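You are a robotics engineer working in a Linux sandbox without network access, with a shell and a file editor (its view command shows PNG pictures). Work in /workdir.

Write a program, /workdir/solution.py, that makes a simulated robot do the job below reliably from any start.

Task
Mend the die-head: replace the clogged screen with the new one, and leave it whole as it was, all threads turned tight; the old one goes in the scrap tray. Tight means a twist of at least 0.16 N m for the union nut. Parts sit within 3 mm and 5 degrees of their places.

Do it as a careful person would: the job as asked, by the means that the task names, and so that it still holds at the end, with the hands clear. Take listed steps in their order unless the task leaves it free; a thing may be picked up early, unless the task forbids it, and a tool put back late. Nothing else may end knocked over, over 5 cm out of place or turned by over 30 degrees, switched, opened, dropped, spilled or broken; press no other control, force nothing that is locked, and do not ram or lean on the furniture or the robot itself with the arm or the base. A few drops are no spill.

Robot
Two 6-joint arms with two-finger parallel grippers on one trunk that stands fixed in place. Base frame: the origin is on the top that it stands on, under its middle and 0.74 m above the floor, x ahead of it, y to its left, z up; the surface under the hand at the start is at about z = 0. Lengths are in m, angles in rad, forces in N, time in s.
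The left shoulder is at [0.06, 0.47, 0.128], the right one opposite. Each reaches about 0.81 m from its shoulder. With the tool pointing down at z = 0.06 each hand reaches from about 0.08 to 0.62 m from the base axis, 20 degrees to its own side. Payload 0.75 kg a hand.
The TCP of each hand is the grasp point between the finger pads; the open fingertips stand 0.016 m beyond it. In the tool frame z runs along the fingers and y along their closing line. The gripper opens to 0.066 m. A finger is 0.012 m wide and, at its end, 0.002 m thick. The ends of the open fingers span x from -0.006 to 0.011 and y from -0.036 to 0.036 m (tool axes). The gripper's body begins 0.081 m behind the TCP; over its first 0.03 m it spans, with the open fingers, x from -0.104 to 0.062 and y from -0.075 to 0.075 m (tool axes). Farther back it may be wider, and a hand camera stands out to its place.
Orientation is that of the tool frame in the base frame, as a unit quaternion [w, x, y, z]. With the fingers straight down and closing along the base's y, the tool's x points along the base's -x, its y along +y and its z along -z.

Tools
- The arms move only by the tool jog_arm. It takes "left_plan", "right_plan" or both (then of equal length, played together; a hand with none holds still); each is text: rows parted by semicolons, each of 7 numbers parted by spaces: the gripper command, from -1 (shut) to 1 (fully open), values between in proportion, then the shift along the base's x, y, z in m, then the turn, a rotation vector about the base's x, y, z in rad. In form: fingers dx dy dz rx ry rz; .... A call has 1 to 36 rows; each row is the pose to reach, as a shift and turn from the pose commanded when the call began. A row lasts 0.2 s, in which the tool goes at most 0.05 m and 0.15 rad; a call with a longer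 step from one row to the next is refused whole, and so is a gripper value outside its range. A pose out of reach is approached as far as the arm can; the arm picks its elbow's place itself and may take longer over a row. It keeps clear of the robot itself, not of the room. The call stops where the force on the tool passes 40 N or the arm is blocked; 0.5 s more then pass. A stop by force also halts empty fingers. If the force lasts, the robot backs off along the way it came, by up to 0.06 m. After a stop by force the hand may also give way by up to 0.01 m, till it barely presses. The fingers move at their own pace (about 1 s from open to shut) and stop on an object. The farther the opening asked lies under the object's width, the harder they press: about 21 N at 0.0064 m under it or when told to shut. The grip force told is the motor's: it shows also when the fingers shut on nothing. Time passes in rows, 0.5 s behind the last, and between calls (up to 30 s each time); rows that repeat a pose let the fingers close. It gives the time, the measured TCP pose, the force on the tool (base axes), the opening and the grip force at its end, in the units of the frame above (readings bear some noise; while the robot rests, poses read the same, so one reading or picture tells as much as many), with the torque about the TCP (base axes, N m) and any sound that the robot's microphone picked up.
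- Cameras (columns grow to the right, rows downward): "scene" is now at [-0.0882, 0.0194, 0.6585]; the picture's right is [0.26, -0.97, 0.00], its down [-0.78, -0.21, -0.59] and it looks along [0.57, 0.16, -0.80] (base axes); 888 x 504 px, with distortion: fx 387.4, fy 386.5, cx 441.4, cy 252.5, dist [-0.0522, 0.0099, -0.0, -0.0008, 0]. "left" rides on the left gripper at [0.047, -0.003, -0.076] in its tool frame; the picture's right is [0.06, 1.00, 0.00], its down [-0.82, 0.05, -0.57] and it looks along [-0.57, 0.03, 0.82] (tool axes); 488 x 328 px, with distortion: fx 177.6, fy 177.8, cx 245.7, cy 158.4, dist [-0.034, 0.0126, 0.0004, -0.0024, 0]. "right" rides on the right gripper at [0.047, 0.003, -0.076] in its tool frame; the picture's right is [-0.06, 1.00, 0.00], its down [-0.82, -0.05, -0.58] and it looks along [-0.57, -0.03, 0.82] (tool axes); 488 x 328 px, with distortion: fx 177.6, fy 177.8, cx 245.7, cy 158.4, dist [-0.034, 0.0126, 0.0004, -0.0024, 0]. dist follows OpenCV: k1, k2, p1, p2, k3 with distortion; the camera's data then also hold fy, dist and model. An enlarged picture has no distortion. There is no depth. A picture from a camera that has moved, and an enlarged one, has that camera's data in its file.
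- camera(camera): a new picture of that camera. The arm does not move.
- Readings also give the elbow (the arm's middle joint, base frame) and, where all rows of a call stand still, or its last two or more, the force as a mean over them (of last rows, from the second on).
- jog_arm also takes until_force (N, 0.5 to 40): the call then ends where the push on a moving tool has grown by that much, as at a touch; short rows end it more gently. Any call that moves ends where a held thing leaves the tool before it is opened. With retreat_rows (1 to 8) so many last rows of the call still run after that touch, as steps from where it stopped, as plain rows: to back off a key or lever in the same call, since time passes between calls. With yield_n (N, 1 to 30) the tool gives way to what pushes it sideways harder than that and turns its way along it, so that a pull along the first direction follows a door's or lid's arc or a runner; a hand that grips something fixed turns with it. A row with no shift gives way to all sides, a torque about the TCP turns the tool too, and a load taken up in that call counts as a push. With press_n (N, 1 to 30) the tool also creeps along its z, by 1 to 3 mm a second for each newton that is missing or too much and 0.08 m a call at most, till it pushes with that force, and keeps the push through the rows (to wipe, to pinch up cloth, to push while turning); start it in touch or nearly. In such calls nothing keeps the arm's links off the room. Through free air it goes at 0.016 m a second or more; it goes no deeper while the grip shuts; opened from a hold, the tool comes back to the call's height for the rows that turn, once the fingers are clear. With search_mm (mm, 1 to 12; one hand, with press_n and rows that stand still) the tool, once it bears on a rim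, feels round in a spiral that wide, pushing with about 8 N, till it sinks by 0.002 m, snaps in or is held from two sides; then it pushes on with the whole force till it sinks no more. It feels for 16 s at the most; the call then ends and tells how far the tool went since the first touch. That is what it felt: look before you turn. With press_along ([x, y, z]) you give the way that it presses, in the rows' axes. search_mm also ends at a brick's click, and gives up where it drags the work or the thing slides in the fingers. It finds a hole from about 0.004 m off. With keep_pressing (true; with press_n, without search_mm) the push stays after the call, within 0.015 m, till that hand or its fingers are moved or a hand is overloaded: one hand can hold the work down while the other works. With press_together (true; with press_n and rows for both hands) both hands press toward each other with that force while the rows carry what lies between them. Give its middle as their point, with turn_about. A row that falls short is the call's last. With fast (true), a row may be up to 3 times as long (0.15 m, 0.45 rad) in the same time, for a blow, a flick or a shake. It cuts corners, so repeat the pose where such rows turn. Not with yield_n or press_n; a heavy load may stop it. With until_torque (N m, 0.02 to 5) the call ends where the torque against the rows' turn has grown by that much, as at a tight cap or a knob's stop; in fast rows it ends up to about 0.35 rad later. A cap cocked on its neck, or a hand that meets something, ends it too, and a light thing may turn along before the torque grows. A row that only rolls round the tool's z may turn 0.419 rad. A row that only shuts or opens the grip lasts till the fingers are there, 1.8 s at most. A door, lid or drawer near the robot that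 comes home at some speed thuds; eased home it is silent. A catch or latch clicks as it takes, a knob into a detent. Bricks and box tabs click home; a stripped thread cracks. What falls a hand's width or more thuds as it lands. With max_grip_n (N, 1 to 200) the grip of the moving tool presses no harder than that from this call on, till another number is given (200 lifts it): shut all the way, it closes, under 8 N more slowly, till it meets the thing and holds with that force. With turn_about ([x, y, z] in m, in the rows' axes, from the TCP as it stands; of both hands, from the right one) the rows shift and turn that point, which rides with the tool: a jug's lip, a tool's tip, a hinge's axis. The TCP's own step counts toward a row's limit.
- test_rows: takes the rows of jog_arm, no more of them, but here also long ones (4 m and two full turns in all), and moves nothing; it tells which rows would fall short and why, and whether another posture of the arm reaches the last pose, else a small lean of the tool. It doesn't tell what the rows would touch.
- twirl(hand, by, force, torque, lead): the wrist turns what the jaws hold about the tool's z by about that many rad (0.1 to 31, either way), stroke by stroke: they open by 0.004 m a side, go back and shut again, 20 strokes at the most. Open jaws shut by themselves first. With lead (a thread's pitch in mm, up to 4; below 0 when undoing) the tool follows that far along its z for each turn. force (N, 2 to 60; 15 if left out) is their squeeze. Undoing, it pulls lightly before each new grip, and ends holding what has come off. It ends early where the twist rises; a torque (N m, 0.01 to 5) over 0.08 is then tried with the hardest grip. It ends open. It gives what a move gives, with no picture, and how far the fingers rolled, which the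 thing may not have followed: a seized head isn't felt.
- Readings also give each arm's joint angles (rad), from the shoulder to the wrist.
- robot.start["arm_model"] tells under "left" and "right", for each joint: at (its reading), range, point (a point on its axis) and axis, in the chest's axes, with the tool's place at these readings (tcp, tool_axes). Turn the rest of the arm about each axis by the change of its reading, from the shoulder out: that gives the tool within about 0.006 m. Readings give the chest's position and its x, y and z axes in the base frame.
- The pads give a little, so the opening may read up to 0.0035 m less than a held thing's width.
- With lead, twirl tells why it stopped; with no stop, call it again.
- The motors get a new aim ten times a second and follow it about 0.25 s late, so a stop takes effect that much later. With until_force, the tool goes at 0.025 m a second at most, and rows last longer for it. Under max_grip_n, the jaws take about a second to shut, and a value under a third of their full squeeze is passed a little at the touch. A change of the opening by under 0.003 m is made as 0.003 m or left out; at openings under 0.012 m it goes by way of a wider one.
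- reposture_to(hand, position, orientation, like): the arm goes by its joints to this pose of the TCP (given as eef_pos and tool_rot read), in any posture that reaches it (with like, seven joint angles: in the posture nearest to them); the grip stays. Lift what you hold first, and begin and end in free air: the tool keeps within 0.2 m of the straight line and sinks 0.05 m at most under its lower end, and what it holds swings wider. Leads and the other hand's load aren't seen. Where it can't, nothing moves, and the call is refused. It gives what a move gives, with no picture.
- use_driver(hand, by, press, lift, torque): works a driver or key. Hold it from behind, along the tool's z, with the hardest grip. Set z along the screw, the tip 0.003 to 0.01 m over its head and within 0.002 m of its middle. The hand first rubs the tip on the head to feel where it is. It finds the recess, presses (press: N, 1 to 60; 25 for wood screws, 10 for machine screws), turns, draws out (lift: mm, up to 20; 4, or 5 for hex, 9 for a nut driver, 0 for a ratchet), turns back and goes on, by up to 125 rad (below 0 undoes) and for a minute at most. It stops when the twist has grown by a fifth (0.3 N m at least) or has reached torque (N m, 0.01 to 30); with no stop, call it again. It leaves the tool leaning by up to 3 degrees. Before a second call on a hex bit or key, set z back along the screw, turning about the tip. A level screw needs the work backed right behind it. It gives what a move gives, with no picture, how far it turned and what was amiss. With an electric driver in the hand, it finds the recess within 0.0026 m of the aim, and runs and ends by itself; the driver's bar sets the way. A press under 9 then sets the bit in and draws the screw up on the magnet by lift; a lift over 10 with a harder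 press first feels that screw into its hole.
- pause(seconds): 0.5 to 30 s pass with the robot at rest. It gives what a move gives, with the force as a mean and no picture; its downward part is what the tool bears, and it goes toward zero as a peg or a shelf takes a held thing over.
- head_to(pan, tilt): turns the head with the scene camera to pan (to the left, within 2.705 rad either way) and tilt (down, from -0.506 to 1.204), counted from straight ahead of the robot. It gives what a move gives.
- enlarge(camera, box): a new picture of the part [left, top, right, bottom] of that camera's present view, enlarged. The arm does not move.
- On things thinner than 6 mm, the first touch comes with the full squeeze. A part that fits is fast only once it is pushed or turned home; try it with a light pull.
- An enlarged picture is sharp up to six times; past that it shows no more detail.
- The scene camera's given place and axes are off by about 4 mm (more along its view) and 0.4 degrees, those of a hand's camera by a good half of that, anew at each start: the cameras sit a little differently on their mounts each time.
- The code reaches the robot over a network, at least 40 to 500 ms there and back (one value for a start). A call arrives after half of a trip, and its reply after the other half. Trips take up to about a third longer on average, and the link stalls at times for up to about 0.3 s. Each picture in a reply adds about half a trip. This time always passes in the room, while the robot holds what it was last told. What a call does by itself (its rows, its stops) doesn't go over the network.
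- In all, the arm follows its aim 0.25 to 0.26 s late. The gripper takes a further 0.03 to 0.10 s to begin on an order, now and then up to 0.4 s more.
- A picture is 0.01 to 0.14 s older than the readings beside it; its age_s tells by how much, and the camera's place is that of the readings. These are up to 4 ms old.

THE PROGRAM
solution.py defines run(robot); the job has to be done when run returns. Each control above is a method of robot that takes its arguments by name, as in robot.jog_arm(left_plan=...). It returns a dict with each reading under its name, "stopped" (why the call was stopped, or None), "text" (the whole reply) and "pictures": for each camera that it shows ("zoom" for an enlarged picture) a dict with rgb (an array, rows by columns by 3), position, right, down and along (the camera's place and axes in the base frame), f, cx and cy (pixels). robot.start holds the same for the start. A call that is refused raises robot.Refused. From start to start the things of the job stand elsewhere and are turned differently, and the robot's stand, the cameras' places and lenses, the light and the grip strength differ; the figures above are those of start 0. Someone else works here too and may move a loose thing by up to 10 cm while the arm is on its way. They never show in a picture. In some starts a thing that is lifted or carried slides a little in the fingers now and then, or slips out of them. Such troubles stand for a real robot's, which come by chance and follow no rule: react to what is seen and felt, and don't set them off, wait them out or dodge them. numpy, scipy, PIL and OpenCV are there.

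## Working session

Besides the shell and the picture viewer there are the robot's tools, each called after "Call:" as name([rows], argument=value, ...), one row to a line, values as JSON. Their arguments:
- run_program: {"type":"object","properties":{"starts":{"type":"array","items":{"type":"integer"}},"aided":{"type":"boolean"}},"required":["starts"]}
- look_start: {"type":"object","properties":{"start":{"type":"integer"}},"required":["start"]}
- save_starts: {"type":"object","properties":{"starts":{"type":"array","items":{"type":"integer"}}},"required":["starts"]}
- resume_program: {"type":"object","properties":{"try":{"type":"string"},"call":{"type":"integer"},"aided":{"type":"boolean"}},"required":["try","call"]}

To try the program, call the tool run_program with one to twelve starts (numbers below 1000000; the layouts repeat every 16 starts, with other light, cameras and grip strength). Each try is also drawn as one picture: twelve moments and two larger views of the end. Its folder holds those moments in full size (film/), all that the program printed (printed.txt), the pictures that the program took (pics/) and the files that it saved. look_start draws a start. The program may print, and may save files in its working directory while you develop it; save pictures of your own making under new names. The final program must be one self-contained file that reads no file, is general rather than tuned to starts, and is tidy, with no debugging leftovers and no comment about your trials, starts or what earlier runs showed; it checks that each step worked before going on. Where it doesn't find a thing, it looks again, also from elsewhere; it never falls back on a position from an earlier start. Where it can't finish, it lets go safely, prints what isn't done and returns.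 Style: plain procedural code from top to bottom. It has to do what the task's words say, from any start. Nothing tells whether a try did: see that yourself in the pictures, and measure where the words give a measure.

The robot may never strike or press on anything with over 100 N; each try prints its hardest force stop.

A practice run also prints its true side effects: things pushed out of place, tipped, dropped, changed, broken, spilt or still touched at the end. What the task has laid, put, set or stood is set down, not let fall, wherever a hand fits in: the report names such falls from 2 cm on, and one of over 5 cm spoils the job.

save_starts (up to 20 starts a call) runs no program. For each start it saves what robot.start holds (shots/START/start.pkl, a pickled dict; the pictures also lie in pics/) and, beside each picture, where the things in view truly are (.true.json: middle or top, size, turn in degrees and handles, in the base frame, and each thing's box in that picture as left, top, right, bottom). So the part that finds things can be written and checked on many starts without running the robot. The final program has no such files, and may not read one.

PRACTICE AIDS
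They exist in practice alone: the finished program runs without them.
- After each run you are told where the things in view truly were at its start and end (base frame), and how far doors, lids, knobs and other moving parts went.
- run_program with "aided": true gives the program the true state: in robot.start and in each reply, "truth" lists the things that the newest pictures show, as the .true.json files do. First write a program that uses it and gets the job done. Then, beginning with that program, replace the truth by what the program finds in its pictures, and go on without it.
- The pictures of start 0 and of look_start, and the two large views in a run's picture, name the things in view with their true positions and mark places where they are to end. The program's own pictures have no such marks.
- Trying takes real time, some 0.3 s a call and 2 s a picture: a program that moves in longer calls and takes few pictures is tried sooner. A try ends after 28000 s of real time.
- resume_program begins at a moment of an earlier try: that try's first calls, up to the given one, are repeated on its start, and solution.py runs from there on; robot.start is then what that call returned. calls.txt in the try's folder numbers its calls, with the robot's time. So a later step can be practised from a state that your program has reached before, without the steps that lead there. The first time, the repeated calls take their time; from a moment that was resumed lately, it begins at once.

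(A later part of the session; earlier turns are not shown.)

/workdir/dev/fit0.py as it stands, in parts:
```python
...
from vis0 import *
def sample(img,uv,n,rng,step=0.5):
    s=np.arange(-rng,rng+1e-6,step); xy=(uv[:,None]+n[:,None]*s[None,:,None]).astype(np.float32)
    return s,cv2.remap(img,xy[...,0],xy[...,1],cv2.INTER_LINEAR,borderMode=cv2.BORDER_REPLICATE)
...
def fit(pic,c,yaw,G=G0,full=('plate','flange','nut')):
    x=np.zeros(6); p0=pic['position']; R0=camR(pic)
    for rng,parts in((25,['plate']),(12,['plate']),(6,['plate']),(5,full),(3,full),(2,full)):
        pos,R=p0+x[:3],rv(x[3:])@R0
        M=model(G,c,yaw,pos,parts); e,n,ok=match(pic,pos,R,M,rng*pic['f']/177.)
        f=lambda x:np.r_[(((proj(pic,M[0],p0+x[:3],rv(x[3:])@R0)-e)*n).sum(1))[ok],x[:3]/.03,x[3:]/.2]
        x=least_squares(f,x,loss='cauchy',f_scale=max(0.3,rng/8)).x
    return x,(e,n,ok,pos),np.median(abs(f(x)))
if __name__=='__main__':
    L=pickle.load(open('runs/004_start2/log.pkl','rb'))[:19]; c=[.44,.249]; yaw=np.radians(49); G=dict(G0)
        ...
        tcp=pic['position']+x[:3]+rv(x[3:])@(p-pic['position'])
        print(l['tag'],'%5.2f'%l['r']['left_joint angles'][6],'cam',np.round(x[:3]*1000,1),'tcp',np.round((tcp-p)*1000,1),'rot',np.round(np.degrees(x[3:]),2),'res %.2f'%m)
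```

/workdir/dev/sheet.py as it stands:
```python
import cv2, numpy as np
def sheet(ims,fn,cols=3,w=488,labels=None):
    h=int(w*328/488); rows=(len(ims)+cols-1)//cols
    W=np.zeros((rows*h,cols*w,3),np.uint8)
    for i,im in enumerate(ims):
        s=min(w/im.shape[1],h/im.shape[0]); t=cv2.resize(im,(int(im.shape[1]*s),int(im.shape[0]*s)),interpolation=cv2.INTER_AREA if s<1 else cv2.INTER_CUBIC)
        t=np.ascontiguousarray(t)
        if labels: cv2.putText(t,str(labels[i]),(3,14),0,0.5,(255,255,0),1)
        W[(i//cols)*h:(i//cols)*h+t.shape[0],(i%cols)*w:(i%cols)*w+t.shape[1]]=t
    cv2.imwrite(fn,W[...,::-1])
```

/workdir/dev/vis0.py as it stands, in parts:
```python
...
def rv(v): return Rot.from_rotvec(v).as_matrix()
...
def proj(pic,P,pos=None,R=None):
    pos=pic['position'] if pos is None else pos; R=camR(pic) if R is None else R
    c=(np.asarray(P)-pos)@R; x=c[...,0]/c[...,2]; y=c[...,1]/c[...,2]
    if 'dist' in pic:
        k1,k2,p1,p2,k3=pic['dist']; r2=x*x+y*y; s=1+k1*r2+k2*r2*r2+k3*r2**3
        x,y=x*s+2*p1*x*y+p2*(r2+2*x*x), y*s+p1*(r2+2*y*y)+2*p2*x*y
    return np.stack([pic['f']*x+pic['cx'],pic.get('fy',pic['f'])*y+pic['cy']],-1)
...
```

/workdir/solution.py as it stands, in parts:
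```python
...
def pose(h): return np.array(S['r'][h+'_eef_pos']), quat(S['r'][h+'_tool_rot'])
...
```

View /workdir/my/a.png

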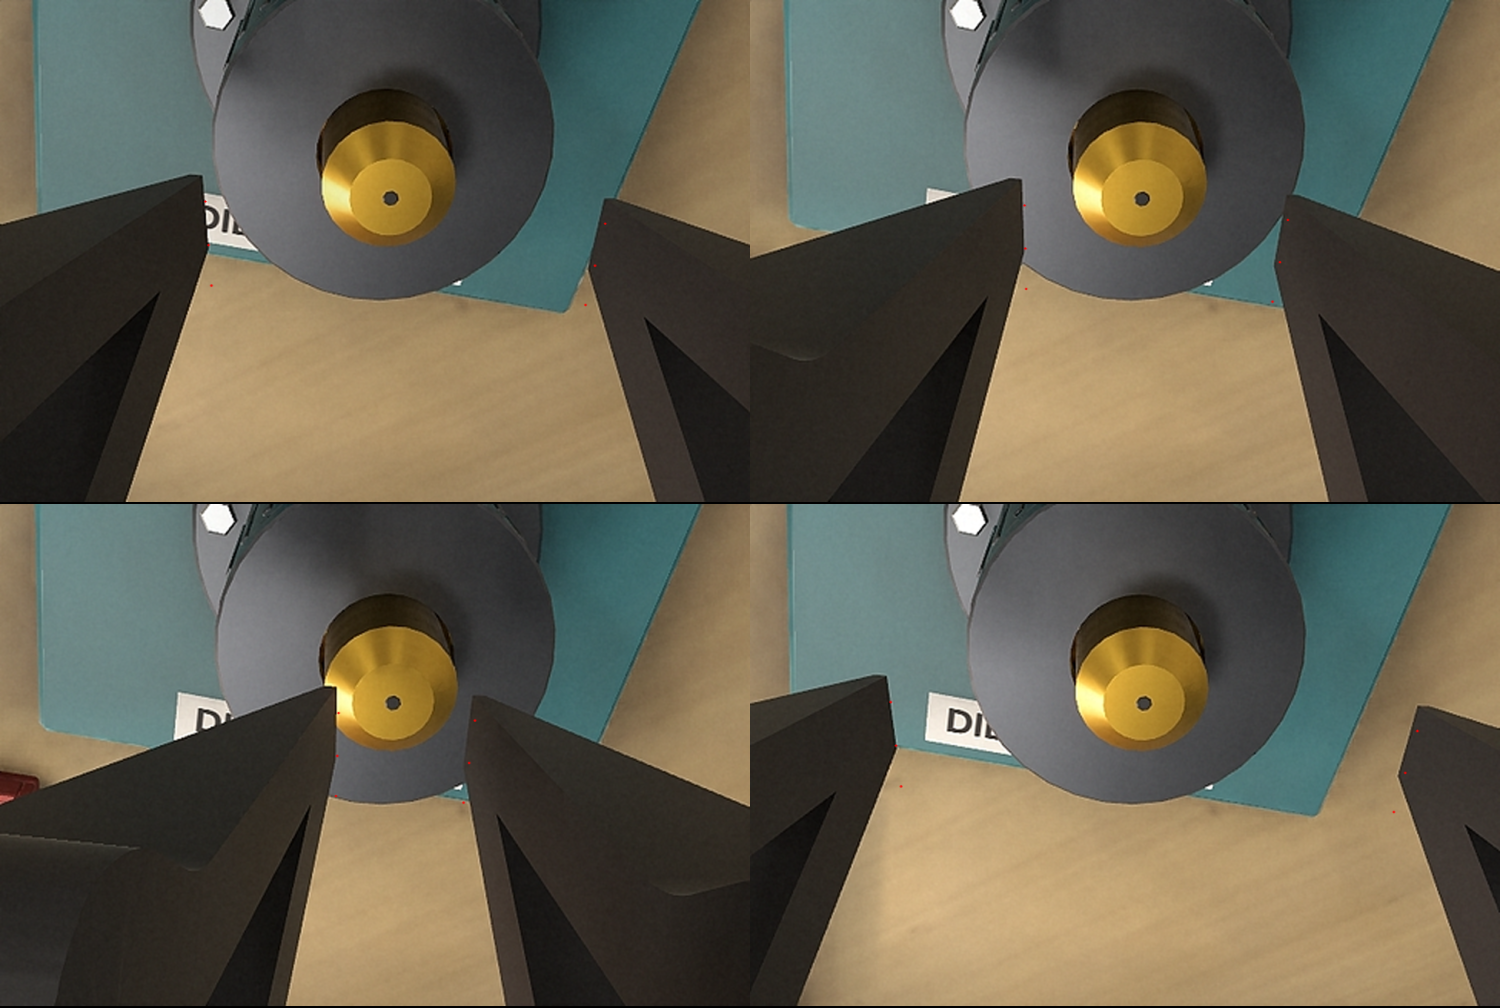

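```bash
cd /workdir; mkdir -p src; cat > src/a_head.py <<'EOF'
"""Change the screen of the die-head.

From the bottom up the die-head is: stand, screen, breaker plate, strand die, and the
union nut over them all. The left hand takes it apart and puts it together; the right
hand fetches the new screen. The arms' own readings are some degrees and millimetres
off, so every grip and every placing is aimed by fitting outlines to the hand's pictures.
"""
from types import SimpleNamespace

import cv2
import numpy as np
from scipy.spatial.transform import Rotation

UP = np.array([0.0, 0.0, 1.0])
JOINTS = [0, 1, 3, 4, 5, 6]
FULL_OPENING = 0.066
FINGER_END = 0.016


EOF
cat > src/b_kin.py <<'EOF'
# ---------------------------------------------------------------- kinematics

def turn(vector):
    return Rotation.from_rotvec(vector).as_matrix()


def turn_between(new, old):
    return Rotation.from_matrix(new @ old.T).as_rotvec()


def norm(vector):
    return np.linalg.norm(vector, axis=-1)


def pointing_down(heading, lean=0.0):
    """Tool axes with the fingers down, leaning ahead along the heading."""
    return turn(heading * UP) @ turn([0, -lean, 0]) @ np.diag([-1.0, 1.0, -1.0])


def forward(arm, q):
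    """The tool's place and axes, the Jacobian and the joints' places at these angles."""
    axes, shift, spindles, joints = np.eye(3), arm.chest, [], []
    for spindle, point, step in zip(arm.spindles, arm.points, turn(arm.spindles * (q - arm.at)[:, None])):
        spindles.append(axes @ spindle)
        joints.append(axes @ point + shift)
        shift = shift + axes @ (point - step @ point)
        axes = axes @ step
    tcp, spindles, joints = axes @ arm.tcp + shift, np.array(spindles), np.array(joints)
    return tcp, axes @ arm.tool_axes, np.hstack([np.cross(spindles, tcp - joints), spindles]).T, joints


def inverse(arm, place, axes, q):
    """Joint angles near q that bring the tool to a pose, or as near to it as they can."""
    for _ in range(40):
        tcp, tool_axes, jacobian, _ = forward(arm, q)
        miss = np.r_[place - tcp, turn_between(axes, tool_axes)]
        if abs(miss).max() < 1e-5:
            break
        step = np.linalg.solve(jacobian.T @ jacobian + 1e-4 * np.eye(6), jacobian.T @ miss)
        q = np.clip(q + step * min(1, 0.5 / abs(step).max()), *arm.limits.T)
    return q


def make_arm(robot, hand):
    model = robot.start["arm_model"][hand]
    spindles = np.array(model["axis"])[JOINTS]
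    arm = SimpleNamespace(
        robot=robot, hand=hand, chest=np.array(robot.start["chest position"]),
        spindles=spindles / norm(spindles)[:, None], points=np.array(model["point"])[JOINTS],
        at=np.array(model["at"])[JOINTS], limits=np.array(model["range"])[JOINTS],
        tcp=np.array(model["tcp"]), tool_axes=Rotation.from_matrix(np.array(model["tool_axes"]).T).as_matrix(),
        joint_error=np.zeros(6), grip=1.0, held=None, load=0.0)
    arm.shoulder = arm.chest + arm.points[1]
    take_readings(arm, robot.start)
    arm.order = (arm.read_place, arm.read_axes)
    picture = robot.start["pictures"][hand]
    arm.eye = arm.read_axes.T @ (picture["position"] - arm.read_place)
    arm.eye_axes = arm.read_axes.T @ camera_axes(picture)
    return arm


def take_readings(arm, reply):
    w, x, y, z = reply[arm.hand + "_tool_rot"]
    arm.read_place = np.array(reply[arm.hand + "_eef_pos"])
    arm.read_axes = Rotation.from_quat([x, y, z, w]).as_matrix()
    arm.q = inverse(arm, arm.read_place, arm.read_axes, np.array(reply[arm.hand + "_joint angles"])[JOINTS])
    arm.opening = reply[arm.hand + "_opening"]
    arm.reply = reply


def tool_pose(arm):
    """Where the tool truly is, as far as the pictures have shown."""
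    return forward(arm, arm.q + arm.joint_error)[:2]


def heading_to(arm, place):
    return np.arctan2(place[1] - arm.shoulder[1], place[0] - arm.shoulder[0])


EOF
cat > src/c_move.py <<'EOF'
# ---------------------------------------------------------------- moving

def send(arm, poses, **options):
    """Play poses, given as the motors read them. Tells why it stopped, if it did."""
    for first in range(0, len(poses), 36):
        chunk = poses[first:first + 36]
        rows = [np.r_[arm.grip, place - arm.order[0], turn_between(axes, arm.order[1])] for place, axes in chunk]
        plan = "; ".join(" ".join(f"{value:.6f}" for value in row) for row in rows)
        take_readings(arm, arm.robot.jog_arm(**{arm.hand + "_plan": plan}, **options))
        arm.order = chunk[-1]
        if arm.reply["stopped"]:
            arm.order = (arm.read_place, arm.read_axes)
            return arm.reply["stopped"]
    return None


def line(start, end, step, angle=0.12):
    """Poses on the straight way from one pose to another, the first left out."""
    shift, swing = end[0] - start[0], turn_between(end[1], start[1])
    count = int(max(1, np.ceil(norm(shift) / step), np.ceil(norm(swing) / angle)))
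    return [(start[0] + shift * k / count, turn(swing * k / count) @ start[1]) for k in range(1, count + 1)]


def sag_and_friction(arm, place):
    """How far the first three joints hang off their aim, and how far they trail it when they move."""
    reach = norm((place - arm.shoulder)[:2])
    sag = np.array([0.0, -0.042 * reach, -0.004 - 0.016 * reach]) - arm.load * np.array([0.0, reach, 0.28])
    return sag, np.array([0.0045, 0.001 + 0.023 * reach, 0.007])


def move(arm, poses, step=0.03, **options):
    """Go through true poses on straight lines, aiming beyond them by the joints' sag and friction."""
    here = tool_pose(arm)
    jacobian = forward(arm, arm.q)[2][:3, :3]
    lead = np.linalg.lstsq(jacobian, arm.order[0] - arm.read_place, rcond=0.03)[0] - sag_and_friction(arm, here[0])[0]
    q, aims, resting = arm.q + arm.joint_error, [arm.order], np.zeros(3)
    before = here[0]
    for start, end in zip([here] + poses, poses):
        for place, axes in line(start, end, step):
            q = inverse(arm, place, axes, q)
            sag, friction = sag_and_friction(arm, place)
            resting += np.linalg.lstsq(forward(arm, q)[2][:3, :3], place - before, rcond=0.03)[0]
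            moving = abs(resting) > 0.001
            if norm(place - here[0]) > 0.03:
                lead = np.clip(lead, -friction, friction)
            lead = np.where(moving, np.where(resting > 0, np.maximum(lead, friction), np.minimum(lead, -friction)), lead)
            resting[moving], before = 0, place
            aims += line(aims[-1], forward(arm, q - arm.joint_error + np.r_[sag + lead, 0, 0, 0])[:2], 0.048, 0.145)
    return send(arm, aims[1:], **options)


def settle(arm, place, axes, within=0.0006, step=0.01):
    """Go to a true pose and correct until the tool is there. Tells whether it got there."""
    for _ in range(8):
        if move(arm, [(place, axes)], step):
            return False
        miss = place - tool_pose(arm)[0]
        dbg("   settle", miss * 1000)  # DEV
        if norm(miss[:2]) < within and abs(miss[2]) < 2 * within:
            return True
    return False


def set_fingers(arm, opening, **options):
    arm.grip = float(np.clip(2 * opening / FULL_OPENING - 1, -1, 1))
    send(arm, [arm.order] * 3, **options)


def anchor(arm):
    """Give the arm an absolute aim, so that the aim that later rows start from is known."""
    place = arm.read_place + 0.01 * UP
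    x, y, z, w = Rotation.from_matrix(arm.read_axes).as_quat().tolist()
    arm.order = (place, arm.read_axes)
    take_readings(arm, arm.robot.reposture_to(
        hand=arm.hand, position=place.tolist(), orientation=[w, x, y, z], like=arm.reply[arm.hand + "_joint angles"]))


EOF
cat > src/d_view.py <<'EOF'
# ---------------------------------------------------------------- pictures

def camera_axes(picture):
    return Rotation.from_matrix(np.array([picture["right"], picture["down"], picture["along"]]).T).as_matrix()


def make_view(picture, eye, axes):
    """A picture freed of distortion, with the camera's pose and a mask of its usable part."""
    lens = np.array([[picture["f"], 0, picture["cx"]], [0, picture.get("fy", picture["f"]), picture["cy"]], [0, 0, 1]])
    rgb = np.asarray(picture["rgb"], np.float32)
    usable = np.zeros(rgb.shape[:2], np.uint8)
    usable[3:-3, 3:-3] = 1
    if picture.get("dist") is not None:
        maps = cv2.initUndistortRectifyMap(lens, np.array(picture["dist"]), None, lens, usable.shape[::-1], cv2.CV_32FC1)
        rgb, usable = cv2.remap(rgb, *maps, cv2.INTER_CUBIC), cv2.remap(usable, *maps, cv2.INTER_NEAREST)
    return SimpleNamespace(rgb=cv2.GaussianBlur(rgb, (0, 0), 0.7), usable=usable, lens=lens, eye=eye, axes=axes)


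def project(view, points):
    seen = (points - view.eye) @ view.axes @ view.lens.T
    return seen[..., :2] / np.maximum(seen[..., 2:], 0.005)


def on_level(view, pixels, height):
    """Where the rays through these pixels meet a level plane."""
    pixels = np.asarray(pixels, float)
    rays = np.concatenate([pixels, np.ones_like(pixels[..., :1])], -1) @ np.linalg.inv(view.lens).T @ view.axes.T
    return view.eye + rays * (height - view.eye[2]) / rays[..., 2:]


def sample(image, pixels, mode=cv2.INTER_LINEAR):
    pixels = np.clip(pixels, -10, 5000).astype(np.float32)
    return cv2.remap(image, pixels[..., 0], pixels[..., 1], mode)


def hide(view, points, margin=3):
    """Mask out what lies behind the hull of these points."""
    hull = cv2.convexHull(np.clip(project(view, points), -9000, 9000).astype(np.int32))
    cv2.fillConvexPoly(view.usable, hull, 0)
    cv2.polylines(view.usable, [hull], True, 0, 2 * margin)


EOF
cat > dev/dbg.py <<'EOF'
import pickle, time
np.set_printoptions(precision=1, suppress=True, linewidth=200)
LOG = []
def dbg(*a): print(*a)
def save_log(): pickle.dump(LOG, open('log.pkl', 'wb'))
EOF
python3 - <<'EOF'
s=open('dev/fit0.py').read()
v=open('dev/vis0.py').read()
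s=s[s.index('def sample'):s.index("if __name__")].replace('sample(','sample0(')
open('dev/oldfit.py','w').write(v+s)
EOF
cat > dev/e4lib.py <<'EOF'
G=dict(ph=.012,ch=.0015,fr=.04,fz=.018,nr=.0275,nz=.083,cr=.01,cz=.095)
def snap(arm,tag,box=None,cam=None):
    cam=cam or arm.hand
    r=arm.robot.camera(camera=cam) if box is None else arm.robot.enlarge(camera=cam,box=box)
    pic=dict(list(r['pictures'].values())[0])
    if cam!='scene':
        p,R=tool_pose(arm); pic['position']=p+R@arm.eye; pic['right'],pic['down'],pic['along']=(R@arm.eye_axes).T
    LOG.append(dict(tag=tag,pic=pic,q=arm.q,je=arm.joint_error,tool=tool_pose(arm),opening=arm.opening,truth=r.get('truth')))
    return pic
def tr(names=('nut','die','plate','screen','stand')):
    print('    truth',[(t['name'],t['centre'],t['yaw'],t['tilt']) for t in LOG[-1]['truth'] if 'centre' in t and t['name'].split()[-1] in names])
def calib(arm,c,yaw,tag,parts=('plate','flange')):
    pic=snap(arm,tag); x,_,res=fit(pic,c,yaw,G,parts); p,R=tool_pose(arm)
    R2=rv(x[3:])@R; p2=pic['position']+x[:3]-R2@arm.eye
    arm.joint_error=inverse(arm,p2,R2,arm.q)-arm.q
    print(tag,'corr mm',(p2-p)*1e3,'deg',np.degrees(x[3:]),'je',arm.joint_error*1e3,'res %.2f'%res)
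def st(arm,tag):
    r=arm.reply; print(tag,'t',r['t'],'p',tool_pose(arm)[0]*1e3,'tilt',np.degrees(tool_pose(arm)[1][:2,2]),'F',r[arm.hand+'_contact_force'],'T',r[arm.hand+'_torque'],'open',arm.opening,r[arm.hand+'_gripper_force'],'roll %.2f'%arm.q[5],r['stopped'],[l for l in r['text'].split('\n') if not l.startswith(('left_','right_','chest','head','t:','left joints','right joints'))])
def scene_box(robot,P,w=148):
    u,v=proj(robot.start['pictures']['scene'],P); return [int(u-w/2),int(v-w*.284),int(u+w/2),int(v+w*.284)]
ZB=[152,60,336,184]
EOF
cat > dev/e4.py <<'EOF'
def run(robot):
    arm=make_arm(robot,'left'); arm.eye=np.array([.0486,-.0056,-.0764]); anchor(arm)
    c=np.array([.44,.249,0]); yaw=np.radians(49); R=pointing_down(heading_to(arm,c))
    try:
        move(arm,[(c+.15*UP,R)]); calib(arm,c,yaw,'first')
        for d in ([.1,0,.15],[0,.13,.12],[-.08,.06,.14],[0,-.12,.17],[0,0,.25],[0,0,.125]):
            settle(arm,c+d,pointing_down(heading_to(arm,c+d)),step=.03); calib(arm,c,yaw,'tour')
        settle(arm,c+.108*UP,R); calib(arm,c,yaw,'above')
        settle(arm,c+.07*UP,R); calib(arm,c,yaw,'around'); st(arm,'around')
        snap(arm,'scene',scene_box(robot,c+.07*UP),'scene')
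        set_fingers(arm,0); st(arm,'shut'); calib(arm,c,yaw,'shut'); tr()
        for k in range(4):
            take_readings(arm,robot.twirl(hand='left',by=-6.28,force=25,lead=-2)); st(arm,'twirl'); snap(arm,'twirl'); tr()
            snap(arm,'scene',scene_box(robot,c+.07*UP),'scene')
            if arm.opening<.056: break
    finally: save_log()
EOF
cat src/[a-d]_*.py dev/oldfit.py dev/dbg.py dev/e4lib.py dev/e4.py > solution.py
```

```text
(no output)
```

Call:
run_program(starts=[2], aided=true)

```text
start 2: the program ran to its end; ended at 187 s after 59 calls; force stops 0; side effects: dh nut is still touched; picture: runs/007_start2/film.png
truly, at the start (base frame, m): die head stand middle [0.44, 0.249, 0.02], turned 49.0 degrees; new screen middle [0.438, -0.222, 0.015], turned 7.0 degrees; strand die middle [0.44, 0.249, 0.083], turned 49.0 degrees; union nut middle [0.44, 0.249, 0.053], turned 49.0 degrees; scrap tray top [0.477, 0.007, 0.004], turned -131.0 degrees; die head leaflet middle [0.191, 0.109, 0.133], turned 93.0 degrees; scrap tray middle [0.477, 0.007, 0.006], turned -131.0 degrees; spares tray middle [0.489, -0.246, 0.006], turned 96.0 degrees
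truly, at the end (base frame, m): die head stand middle [0.44, 0.249, 0.02], turned 49.0 degrees; new screen middle [0.438, -0.222, 0.015], turned 7.0 degrees; strand die middle [0.44, 0.249, 0.083], turned 49.0 degrees; union nut middle [0.44, 0.249, 0.054], turned 152.0 degrees; scrap tray top [0.477, 0.007, 0.004], turned -131.0 degrees; die head leaflet middle [0.191, 0.109, 0.133], turned 93.0 degrees; scrap tray middle [0.477, 0.007, 0.006], turned -131.0 degrees; spares tray middle [0.489, -0.246, 0.006], turned 96.0 degrees
8  2.3  1.4]
   settle [-0.9  2.3  1.2]
   settle [ 1.8 -1.5 -0.8]
   settle [-0.5 -1.  -0.2]
   settle [-1.3 -0.2 -0.1]
   settle [-0.9  0.1 -0.1]
   settle [0.2 0.3 0.2]
tour corr mm [-2.8 -2.6 -6.7] deg [ 1.  -0.3  0.4] je [ 40.5 -27.9  52.5 -74.1 -65.3  29. ] res 0.08
   settle [-1.6  0.1 -0.8]
   settle [ 1.  -1.5 -0.6]
   settle [ 0.5 -0.3 -0.7]
tour corr mm [-0.9 -0.4  3.8] deg [ 0.  0. -0.] je [ 42.5 -26.9  38.3 -74.7 -51.6  30.7] res 0.08
   settle [-2.8  2.7 -7.1]
   settle [-0.9  1.1  1.2]
   settle [ 0.  -0.3  0.1]
tour corr mm [ 2.7 -0.6 -0.6] deg [0.4 0.1 0.2] je [ 43.  -14.6  21.9 -80.1 -42.7  36.6] res 0.08
   settle [ 0.1 -0.6 -0. ]
   settle [0.3 0.9 0.8]
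   settle [-0.9  1.8  0.2]
   settle [-0.7  1.3 -2.6]
   settle [ 0.7 -0.8 -0.2]
   settle [ 0.1 -0.2  1.7]
   settle [-0.6 -0.2  0.2]
   settle [-0.7 -0.6 -1.8]
above corr mm [0.3 0.  0. ] deg [-0.1  0.2  0.1] je [ 41.2 -12.6  18.9 -76.9 -39.7  34.8] res 0.09
   settle [-4.   1.7 -5.5]
   settle [-0.6  0.3 -0.4]
   settle [ 0.2 -0.2  0.6]
around corr mm [ 0.7  0.8 -0.7] deg [-0.4  0.2  0. ] je [ 35.2 -11.3  19.5 -68.  -42.1  25.6] res 0.08
around t 63.2 p [440.5 250.   68.7] tilt [-0.3 -0.4] F [0.0, 0.2, 2.1] T [-0.07, -0.09, 0.05] open 0.066 0.0 roll -0.04 None []
shut t 66.5 p [439.9 249.4  68.1] tilt [-0.4 -0.2] F [3.9, -1.2, 5.3] T [0.02, 0.17, -0.1] open 0.054 26.0 roll -0.04 None []
shut corr mm [-0.1  0.1  0.2] deg [-0.  -0.1 -0.1] je [ 35.5 -13.1  21.6 -69.1 -44.2  24.5] res 0.09
    truth [('die head stand', [0.44, 0.249, 0.02], 49.0, 0), ('new screen', [0.438, -0.222, 0.015], 7.0, 0), ('strand die', [0.44, 0.249, 0.083], 49.0, 0), ('union nut', [0.44, 0.249, 0.053], 49.0, 0)]
twirl t 131.6 p [440.9 247.9  53.9] tilt [-1.5 -0.6] F [1.7, -0.5, 1.5] T [0.11, 0.07, 0.04] open 0.066 0.1 roll 3.05 None ['fingers rolled: -1.85', 'strokes: 5']
    truth [('die head stand', [0.44, 0.249, 0.02], 49.0, 0), ('new screen', [0.438, -0.222, 0.015], 7.0, 0), ('strand die', [0.44, 0.249, 0.083], 49.0, 0), ('union nut', [0.44, 0.249, 0.054], 152.0, 0)]
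twirl t 185.4 p [442.3 247.8  37.4] tilt [-1.3 -1.1] F [-1.5, 1.4, 1.1] T [0.19, -0.33, -0.19] open 0.0543 26.1 roll 3.05 the arm has no room for the strokes ['fingers rolled: -0.052', 'strokes: 3', 'stopped: the arm has no room for the strokes']
    truth [('die head stand', [0.44, 0.249, 0.02], 49.0, 0), ('new screen', [0.438, -0.222, 0.015], 7.0, 0), ('strand die', [0.44, 0.249, 0.083], 49.0, 0), ('union nut', [0.44, 0.249, 0.054], 152.0, 0)]
```

```bash
cd /workdir; head -32 runs/007*/printed.txt; tail -22 runs/007*/calls.txt
```

```text
first corr mm [ 1.4 -4.8 -0.1] deg [ 2.6 -3.9 -1.3] je [ 41.6 -10.8  18.5 -76.6 -40.8  32.5] res 0.11
   settle [-1. -1. -2.]
   settle [-1.1 -0.3 -1.1]
   settle [-0.1 -0.3  1.3]
   settle [ 0.9 -0.5  1.8]
   settle [ 0.6 -0.2 -1.1]
   settle [-0.3  0.2 -2.6]
   settle [0.2 0.4 0.8]
tour corr mm [-0.9  5.4 -1.1] deg [-0.8  0.4 -0.2] je [ 26.9 -26.   49.2 -60.6 -55.4  14.3] res 0.05
   settle [-1.8  1.6 -1.8]
   settle [1.5 0.7 0.4]
   settle [ 0.4 -1.2  0.4]
   settle [-0.1 -0.5 -0.1]
tour corr mm [ 4.5 -1.1  5.5] deg [ 0.8 -0.  -0.1] je [ 34.  -15.5  15.7 -74.8 -29.9  23.7] res 0.10
   settle [ 0.4 -0.4 -2. ]
   settle [ 0.8 -0.5 -1.8]
   settle [ 0.6 -0.3  0.5]
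   settle [-0.5  0.3  1.1]
tour corr mm [-1.9  0.1 -0.5] deg [-1.3 -0.5 -0.1] je [ 26.7 -32.2  37.4 -57.7 -53.9   9.1] res 0.11
   settle [-0.8  2.3  1.4]
   settle [-0.9  2.3  1.2]
   settle [ 1.8 -1.5 -0.8]
   settle [-0.5 -1.  -0.2]
   settle [-1.3 -0.2 -0.1]
   settle [-0.9  0.1 -0.1]
   settle [0.2 0.3 0.2]
tour corr mm [-2.8 -2.6 -6.7] deg [ 1.  -0.3  0.4] je [ 40.5 -27.9  52.5 -74.1 -65.3  29. ] res 0.08
   settle [-1.6  0.1 -0.8]
   settle [ 1.  -1.5 -0.6]
   settle [ 0.5 -0.3 -0.7]
tour corr mm [-0.9 -0.4  3.8] deg [ 0.  0. -0.] je [ 42.5 -26.9  38.3 -74.7 -51.6  30.7] res 0.08
   settle [-2.8  2.7 -7.1]
38 49.5 s jog_arm
39 50.7 s jog_arm
40 52.0 s jog_arm
41 53.2 s jog_arm
42 54.4 s jog_arm
43 55.7 s jog_arm
44 56.9 s jog_arm
45 58.1 s jog_arm
46 58.6 s camera
47 60.7 s jog_arm
48 62.0 s jog_arm
49 63.2 s jog_arm
50 63.7 s camera
51 64.4 s enlarge
52 66.5 s jog_arm
53 67.1 s camera
54 131.6 s twirl
55 132.1 s camera
56 132.8 s enlarge
57 185.4 s twirl
58 185.9 s camera
59 186.7 s enlarge
```

```bash
cd /workdir
cat > dev/load.py <<'EOF'
import sys,glob,pickle; sys.path.insert(0,'dev')
for f in sorted(glob.glob('src/*.py')): exec(open(f).read())
exec(open('dev/dbg.py').read())
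from sheet import sheet
def fake(n):
    return SimpleNamespace(start=pickle.load(open(f'shots/{n}/start.pkl','rb')))
EOF
python3 -c "
exec(open('dev/load.py').read()); exec(open('dev/oldfit.py').read()); exec(open('dev/e4lib.py').read())
np.set_printoptions(precision=1, suppress=True, linewidth=200)
L=pickle.load(open('runs/007_start2/log.pkl','rb')); arm=make_arm(fake(2),'left'); arm.eye=np.array([.0486,-.0056,-.0764])
for l in L:
    if l['tag']=='scene': continue
    pic=l['pic']; x,_,res=fit(pic,[.44,.249],np.radians(49),G,('plate','flange')); p,R=l['tool']
    R2=rv(x[3:])@R; p2=pic['position']+x[:3]-R2@arm.eye
    pr,Rr=forward(arm,l['q'])[:2]; Z=turn(heading_to(arm,pr)*UP)
    print(l['tag'],pr*1e3,'d',(p2-pr)*1e3,'rot',np.degrees(turn_between(R2,Rr)),'local',Z.T@(p2-pr)*1e3,np.degrees(Z.T@turn_between(R2,Rr)))
sheet([l['pic']['rgb'] for l in L[8:14]],'my/a.png',3,500)
"
```

```text
first [441.4 248.9 150.7] d [ 1.4 -4.8 -0.1] rot [ 2.6 -3.9 -1.3] local [ 3.6 -3.5 -0.1] [ 4.2 -2.  -1.3]
tour [538.5 256.5 149.7] d [ 0.4 -2.5 -1.7] rot [ 2.5 -3.  -0.4] local [ 1.4 -2.1 -1.7] [ 3.5 -1.8 -0.4]
tour [443.2 377.7 124.3] d [1.4 0.7 1.2] rot [ 3.7 -2.5 -1.8] local [1.2 1.  1.2] [ 4.2 -1.6 -1.8]
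tour [358.4 306.6 138.7] d [ 0.2  2.2 -0.3] rot [ 1.6 -3.9 -1.9] local [-0.9  2.1 -0.3] [ 3.3 -2.7 -1.9]
tour [439.2 132.1 165. ] d [-2.1 -6.  -1.9] rot [ 1.7 -4.6 -0.3] local [ 2.4 -5.9 -1.9] [ 4.3 -2.3 -0.3]
tour [439.5 253.1 254.5] d [-0.9 -4.2 -0.1] rot [ 2.6 -4.   0.3] local [ 1.3 -4.1 -0.1] [ 4.2 -2.2  0.3]
tour [442.2 252.6 124.9] d [ 0.4 -3.9 -0.6] rot [ 3.  -3.9 -1.3] local [ 2.3 -3.2 -0.6] [ 4.6 -1.9 -1.3]
above [440.5 253.6 110.3] d [ 0.5 -3.9 -0.5] rot [ 2.9 -3.7 -1.5] local [ 2.4 -3.2 -0.5] [ 4.3 -1.8 -1.5]
around [439.7 253.5  69.7] d [ 0.8 -3.5 -1. ] rot [ 2.3 -3.4 -2. ] local [ 2.5 -2.6 -1. ] [ 3.7 -1.8 -2. ]
shut [439.  252.9  69.1] d [ 0.8 -3.4 -0.8] rot [ 2.3 -3.5 -2.1] local [ 2.3 -2.6 -0.8] [ 3.7 -1.9 -2.1]
twirl [440.4 251.3  54.9] d [-0.3 -2.9 -1.1] rot [ 2.5 -3.2 -2. ] local [ 1.2 -2.6 -1.1] [ 3.8 -1.5 -2. ]
twirl [442.  251.4  38.2] d [-0.7 -3.  -1. ] rot [ 2.4 -3.1 -2.3] local [ 0.9 -2.9 -1. ] [ 3.7 -1.5 -2.3]
```

View /workdir/my/a.png

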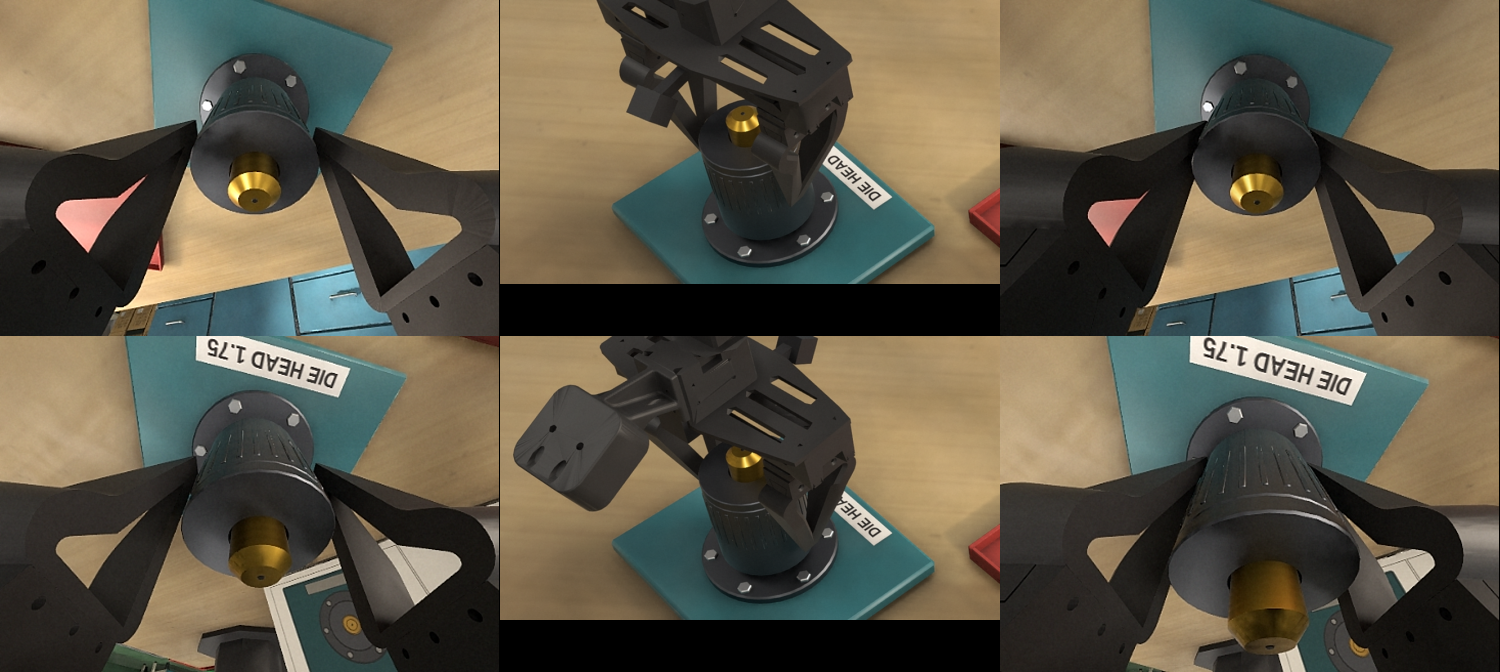

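```bash
cd /workdir; python3 - <<'EOF'
import re
s=open('src/b_kin.py').read()
s=s.replace("joint_error=np.zeros(6), grip","shift=np.zeros(3), twist=np.zeros(3), grip")
s=s[:s.index('def tool_pose')]+'''def heading_to(arm, place):
    return np.arctan2(place[1] - arm.shoulder[1], place[0] - arm.shoulder[0])


def tool_pose(arm):
    """Where the tool truly is. The readings' error turns along with the arm's waist."""
    waist = turn(heading_to(arm, arm.read_place) * UP)
    return arm.read_place + waist @ arm.shift, turn(waist @ arm.twist) @ arm.read_axes


def as_read(arm, place, axes):
    """What the motors will read when the tool truly is at this pose."""
    waist = turn(heading_to(arm, place) * UP)
    waist = turn(heading_to(arm, place - waist @ arm.shift) * UP)
    return place - waist @ arm.shift, turn(-waist @ arm.twist) @ axes


def correct_readings(arm, place, axes):
    """Note the pose at which the tool has been seen to be."""
    waist = turn(heading_to(arm, arm.read_place) * UP)
    arm.shift, arm.twist = waist.T @ (place - arm.read_place), waist.T @ turn_between(axes, arm.read_axes)


'''
open('src/b_kin.py','w').write(s)
s=open('src/c_move.py').read()
s=s.replace("arm.q + arm.joint_error, [arm","arm.q, [arm").replace("q = inverse(arm, place, axes, q)","q = inverse(arm, *as_read(arm, place, axes), q)").replace("q - arm.joint_error + np.r_","q + np.r_").replace("abs(resting) > 0.001","abs(resting) > [0.001, 0.0025, 0.002]")
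open('src/c_move.py','w').write(s)
s=open('dev/e4lib.py').read()
s=s.replace("je=arm.joint_error,","").replace("arm.joint_error=inverse(arm,p2,R2,arm.q)-arm.q","correct_readings(arm,p2,R2)").replace("'je',arm.joint_error*1e3,","").replace("names=('nut','die','plate','screen','stand')","names=('nut','die','plate','screen')")
s+='''
def roll(arm,by,rise=0,**o):
    n=int(np.ceil(abs(by)/.3)); p,R=arm.order
    return send(arm,[(p+rise*UP*k/n,R@turn(UP*by*k/n)) for k in range(1,n+1)],**o)
def keep(arm,name): pickle.dump({k:v for k,v in vars(arm).items() if k not in('robot',)},open(name+'.pkl','wb')); print('KEPT',name,arm.reply['t'])
'''
open('dev/e4lib.py','w').write(s)
EOF
cat > dev/e4.py <<'EOF'
def run(robot):
    arm=make_arm(robot,'left'); arm.eye=np.array([.0486,-.0056,-.0764]); anchor(arm)
    c=np.array([.44,.249,0]); yaw=np.radians(49); h=heading_to(arm,c); R=pointing_down(h-1.6)
    try:
        move(arm,[(c+.13*UP,R)]); calib(arm,c,yaw,'first')
        settle(arm,c+.108*UP,R,.001); calib(arm,c,yaw,'above')
        settle(arm,c+.07*UP,R,.001); calib(arm,c,yaw,'around'); st(arm,'around')
        for k in range(12):
            set_fingers(arm,0); st(arm,'shut'); o=arm.order; z=tool_pose(arm)[0][2]
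            roll(arm,-3.2); st(arm,'rolled'); snap(arm,'rolled'); tr(['nut'])
            move(arm,[(tool_pose(arm)[0]+.008*UP,pointing_down(h+1.6))]); st(arm,'pulled')
            if tool_pose(arm)[0][2]-z>.006: break
            send(arm,[(o[0],o[1]@turn(-3.2*UP))])
            set_fingers(arm,1); roll(arm,3.2)
        keep(arm,'off'); snap(arm,'off'); tr(['nut','stand'])
    finally: save_log()
EOF
cat src/[a-d]_*.py dev/oldfit.py dev/dbg.py dev/e4lib.py dev/e4.py > solution.py
```

```text
(no output)
```

Call:
run_program(starts=[2], aided=true)

```text
start 2: the program ran to its end; ended at 175 s after 94 calls; force stops 0; side effects: none; picture: runs/008_start2/film.png
truly, at the start (base frame, m): die head stand middle [0.44, 0.249, 0.02], turned 49.0 degrees; new screen middle [0.438, -0.222, 0.015], turned 7.0 degrees; strand die middle [0.44, 0.249, 0.083], turned 49.0 degrees; union nut middle [0.44, 0.249, 0.053], turned 49.0 degrees; scrap tray top [0.477, 0.007, 0.004], turned -131.0 degrees; die head leaflet middle [0.191, 0.109, 0.133], turned 93.0 degrees; scrap tray middle [0.477, 0.007, 0.006], turned -131.0 degrees; spares tray middle [0.489, -0.246, 0.006], turned 96.0 degrees
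truly, at the end (base frame, m): die head stand middle [0.438, 0.25, 0.02], turned 49.0 degrees; new screen middle [0.438, -0.222, 0.015], turned 7.0 degrees; strand die middle [0.438, 0.249, 0.083], turned 50.0 degrees; union nut middle [0.438, 0.25, 0.061], turned 88.0 degrees; scrap tray top [0.477, 0.007, 0.004], turned -131.0 degrees; die head leaflet middle [0.191, 0.109, 0.133], turned 93.0 degrees; scrap tray middle [0.477, 0.007, 0.006], turned -131.0 degrees; spares tray middle [0.489, -0.246, 0.006], turned 96.0 degrees
[438.9 249.2  66. ] tilt [-0.1  0.2] F [12.0, -3.9, -10.6] T [-0.24, -0.37, -0.08] open 0.054 25.9 roll 1.56 None []
shut t 109.0 p [438.6 249.   64.9] tilt [-0.2  0.3] F [2.4, -1.3, -0.2] T [-0.03, -0.13, 0.1] open 0.0546 25.9 roll -1.63 None []
rolled t 112.2 p [438.1 248.5  65.6] tilt [-0.3  0.1] F [-0.7, 0.8, 0.7] T [-0.17, -0.24, -0.1] open 0.0546 25.5 roll 1.56 None []
    truth [('union nut', [0.438, 0.249, 0.061], 74.0, 0)]
pulled t 114.2 p [438.1 248.8  65.6] tilt [-0.3  0.2] F [9.6, -4.7, -11.3] T [-0.23, -0.34, -0.04] open 0.0546 26.2 roll 1.57 None []
shut t 122.5 p [437.9 248.8  65.5] tilt [-0.5  0.3] F [-2.3, 0.2, 1.6] T [0.03, -0.11, 0.06] open 0.0549 25.8 roll -1.64 None []
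rolled t 125.7 p [438.9 248.9  65.6] tilt [-0.2  0.3] F [0.0, 0.1, 0.2] T [-0.21, -0.24, -0.06] open 0.0549 25.8 roll 1.55 None []
    truth [('union nut', [0.439, 0.249, 0.062], -103.0, 1)]
pulled t 127.6 p [438.7 249.1  65.8] tilt [-0.4  0.3] F [7.0, -2.4, -10.6] T [-0.26, -0.36, -0.07] open 0.0546 26.2 roll 1.57 None []
shut t 135.7 p [437.9 248.6  65.4] tilt [-0.6  0.2] F [-1.5, 1.1, -0.6] T [-0.13, -0.26, 0.13] open 0.0546 25.2 roll -1.64 None []
rolled t 138.9 p [438.7 248.7  65.5] tilt [-0.5  0.3] F [-2.4, 2.6, -0.5] T [-0.15, -0.31, -0.07] open 0.0546 26.1 roll 1.56 None []
    truth [('union nut', [0.438, 0.249, 0.062], 80.0, 1)]
pulled t 140.8 p [438.6 249.1  65.5] tilt [-0.4  0.3] F [9.6, -5.0, -8.9] T [-0.2, -0.32, -0.02] open 0.0546 25.9 roll 1.57 None []
shut t 149.2 p [438.1 249.2  64.7] tilt [-0.4  0.3] F [2.0, -1.0, 1.5] T [0.07, 0.0, -0.09] open 0.0546 25.9 roll -1.63 None []
rolled t 152.3 p [438.2 248.5  65. ] tilt [-0.4  0.2] F [0.1, 0.8, 0.0] T [-0.1, 0.03, -0.12] open 0.0546 26.5 roll 1.55 None []
    truth [('union nut', [0.438, 0.249, 0.062], -96.0, 1)]
pulled t 154.3 p [438.3 248.9  65.6] tilt [-0.4  0.2] F [10.6, -4.8, -10.6] T [-0.19, -0.28, -0.08] open 0.0546 26.0 roll 1.57 None []
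shut t 162.7 p [437.6 249.2  65.1] tilt [-0.6  0.5] F [-2.5, 2.2, -0.1] T [-0.03, -0.15, 0.1] open 0.054 26.1 roll -1.63 None []
rolled t 165.9 p [437.9 248.7  65.3] tilt [-0.6  0.2] F [5.3, -1.6, 1.2] T [0.0, -0.06, -0.17] open 0.054 25.3 roll 1.55 None []
    truth [('union nut', [0.438, 0.249, 0.062], 88.0, 1)]
pulled t 167.9 p [437.9 249.   66.4] tilt [-0.4  0.4] F [12.2, -5.0, -8.4] T [-0.18, -0.16, -0.06] open 0.054 25.7 roll 1.57 None []
KEPT off 174.1
    truth [('die head stand', [0.438, 0.25, 0.02], 49.0, 0), ('union nut', [0.438, 0.25, 0.061], 88.0, 0)]
```

```bash
cd /workdir; head -42 runs/008*/printed.txt | cut -c1-150; grep -n "" runs/008*/calls.txt | sed -n '50,68p' | tr '\n' ';'
```

```text
first corr mm [ 1.9 -4.9  0.7] deg [ 2.5 -3.2 -1.7] res 0.11
   settle [-0.8 -0.6 -0.4]
above corr mm [-1.4  0.9 -1.5] deg [ 0.  -0.1  0.1] res 0.09
   settle [-4.1  2.  -5.3]
   settle [-1.   0.8 -1.1]
   settle [ 0.7 -0.2  1.3]
around corr mm [-0.4 -0.2  0.1] deg [-0.1  0.  -0.4] res 0.10
around t 13.1 p [438.8 249.   68.7] tilt [-0.1  0.1] F [0.9, -1.5, 3.1] T [0.1, 0.08, 0.05] open 0.066 0.1 roll -1.63 None []
shut t 15.7 p [439.7 248.   68. ] tilt [ 0.3 -0.1] F [1.9, -1.7, 1.2] T [-0.01, 0.04, 0.14] open 0.054 26.1 roll -1.63 None []
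rolled t 19.0 p [439.6 248.   68.5] tilt [0.2 0. ] F [-2.1, 1.7, 2.1] T [0.09, -0.36, -0.18] open 0.054 26.1 roll 1.55 None []
    truth [('union nut', [0.44, 0.249, 0.054], -129.0, 0)]
pulled t 21.0 p [439.2 248.8  68.7] tilt [0.1 0.2] F [5.4, -2.0, -14.5] T [-0.16, -0.35, -0.04] open 0.054 26.3 roll 1.57 None []
shut t 29.0 p [438.9 248.6  64.2] tilt [-0.1  0.2] F [2.4, -0.9, -0.4] T [-0.08, -0.26, 0.08] open 0.0543 25.7 roll -1.63 None []
rolled t 32.2 p [438.8 248.8  65.3] tilt [-0.2  0.3] F [-0.6, 1.9, 0.0] T [-0.12, -0.5, -0.15] open 0.0543 26.3 roll 1.55 None []
    truth [('union nut', [0.439, 0.249, 0.055], 55.0, 0)]
pulled t 34.2 p [438.8 248.9  65.3] tilt [-0.2  0.3] F [7.8, -3.7, -12.5] T [-0.2, -0.3, -0.08] open 0.0543 26.0 roll 1.57 None []
shut t 42.4 p [438.7 248.4  64.6] tilt [-0.4  0.1] F [2.1, -0.8, 0.1] T [0.0, -0.09, 0.08] open 0.0546 26.2 roll -1.63 None []
rolled t 45.6 p [439.  249.2  65.6] tilt [-0.2  0.3] F [-4.9, 2.8, -0.3] T [-0.33, -0.56, -0.14] open 0.0546 25.7 roll 1.55 None []
    truth [('union nut', [0.439, 0.249, 0.056], -122.0, 0)]
pulled t 47.6 p [439.  249.2  65.5] tilt [-0.2  0.3] F [7.1, -3.8, -12.6] T [-0.19, -0.37, -0.1] open 0.0546 25.9 roll 1.57 None []
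shut t 55.6 p [438.8 249.2  65. ] tilt [-0.2  0.3] F [1.9, 0.3, 0.4] T [0.0, -0.07, 0.11] open 0.0546 26.2 roll -1.63 None []
rolled t 58.8 p [438.8 248.6  66. ] tilt [-0.3  0.1] F [0.3, 1.0, 1.2] T [-0.22, -0.38, -0.1] open 0.0546 26.3 roll 1.55 None []
    truth [('union nut', [0.439, 0.249, 0.057], 61.0, 0)]
pulled t 60.7 p [438.8 248.6  65.9] tilt [-0.2  0. ] F [9.4, -4.6, -13.3] T [-0.26, -0.36, -0.14] open 0.0546 25.9 roll 1.56 None []
shut t 68.8 p [438.3 248.4  64.9] tilt [-0.4  0.1] F [1.9, -1.3, -0.4] T [-0.08, -0.29, 0.14] open 0.0543 26.5 roll -1.63 None []
rolled t 72.1 p [439.1 249.1  65.5] tilt [-0.3  0.2] F [0.6, -0.8, 2.6] T [-0.17, -0.43, -0.15] open 0.0543 25.3 roll 1.55 None []
    truth [('union nut', [0.439, 0.249, 0.059], -116.0, 0)]
pulled t 74.0 p [439.1 249.1  65.5] tilt [-0.4  0.3] F [12.0, -5.2, -10.6] T [-0.17, -0.3, -0.06] open 0.0543 25.6 roll 1.57 None []
shut t 82.3 p [438.8 249.2  64.9] tilt [-0.3  0.2] F [1.6, -1.9, 0.1] T [-0.05, -0.12, 0.14] open 0.054 26.1 roll -1.63 None []
rolled t 85.6 p [438.4 248.4  66.1] tilt [-0.4  0.1] F [2.0, -0.8, 3.3] T [-0.15, -0.21, -0.11] open 0.054 25.9 roll 1.55 None []
    truth [('union nut', [0.439, 0.249, 0.06], 68.0, 0)]
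pulled t 87.4 p [438.4 248.4  66.1] tilt [-0.3  0.2] F [9.4, -4.4, -13.1] T [-0.22, -0.38, -0.08] open 0.054 26.2 roll 1.57 None []
shut t 95.8 p [438.3 248.5  65.3] tilt [-0.3  0.2] F [4.8, -2.1, 0.9] T [0.13, 0.06, 0.11] open 0.054 26.5 roll -1.63 None []
rolled t 98.9 p [438.9 249.1  66.1] tilt [-0.2  0.3] F [-0.5, 1.8, 2.0] T [-0.31, -0.48, -0.11] open 0.054 25.9 roll 1.55 None []
    truth [('union nut', [0.439, 0.249, 0.061], -109.0, 0)]
pulled t 100.9 p [438.9 249.2  66. ] tilt [-0.1  0.2] F [12.0, -3.9, -10.6] T [-0.24, -0.37, -0.08] open 0.054 25.9 roll 1.56 None []
shut t 109.0 p [438.6 249.   64.9] tilt [-0.2  0.3] F [2.4, -1.3, -0.2] T [-0.03, -0.13, 0.1] open 0.0546 25.9 roll -1.63 None []
rolled t 112.2 p [438.1 248.5  65.6] tilt [-0.3  0.1] F [-0.7, 0.8, 0.7] T [-0.17, -0.24, -0.1] open 0.0546 25.5 roll 1.56 None []
    truth [('union nut', [0.438, 0.249, 0.061], 74.0, 0)]
pulled t 114.2 p [438.1 248.8  65.6] tilt [-0.3  0.2] F [9.6, -4.7, -11.3] T [-0.23, -0.34, -0.04] open 0.0546 26.2 roll 1.57 None []
shut t 122.5 p [437.9 248.8  65.5] tilt [-0.5  0.3] F [-2.3, 0.2, 1.6] T [0.03, -0.11, 0.06] open 0.0549 25.8 roll -1.64 None []
rolled t 125.7 p [438.9 248.9  65.6] tilt [-0.2  0.3] F [0.0, 0.1, 0.2] T [-0.21, -0.24, -0.06] open 0.0549 25.8 roll 1.55 None []
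50:50 90.5 s jog_arm;51:51 93.7 s jog_arm;52:52 95.8 s jog_arm;53:53 98.9 s jog_arm;54:54 99.4 s camera;55:55 100.9 s jog_arm;56:56 102.1 s jog_arm;57:57 103.9 s jog_arm;58:58 107.0 s jog_arm;59:59 109.0 s jog_arm;60:60 112.2 s jog_arm;61:61 112.8 s camera;62:62 114.2 s jog_arm;63:63 115.4 s jog_arm;64:64 117.3 s jog_arm;65:65 120.5 s jog_arm;66:66 122.5 s jog_arm;67:67 125.7 s jog_arm;68:68 126.2 s camera;
```

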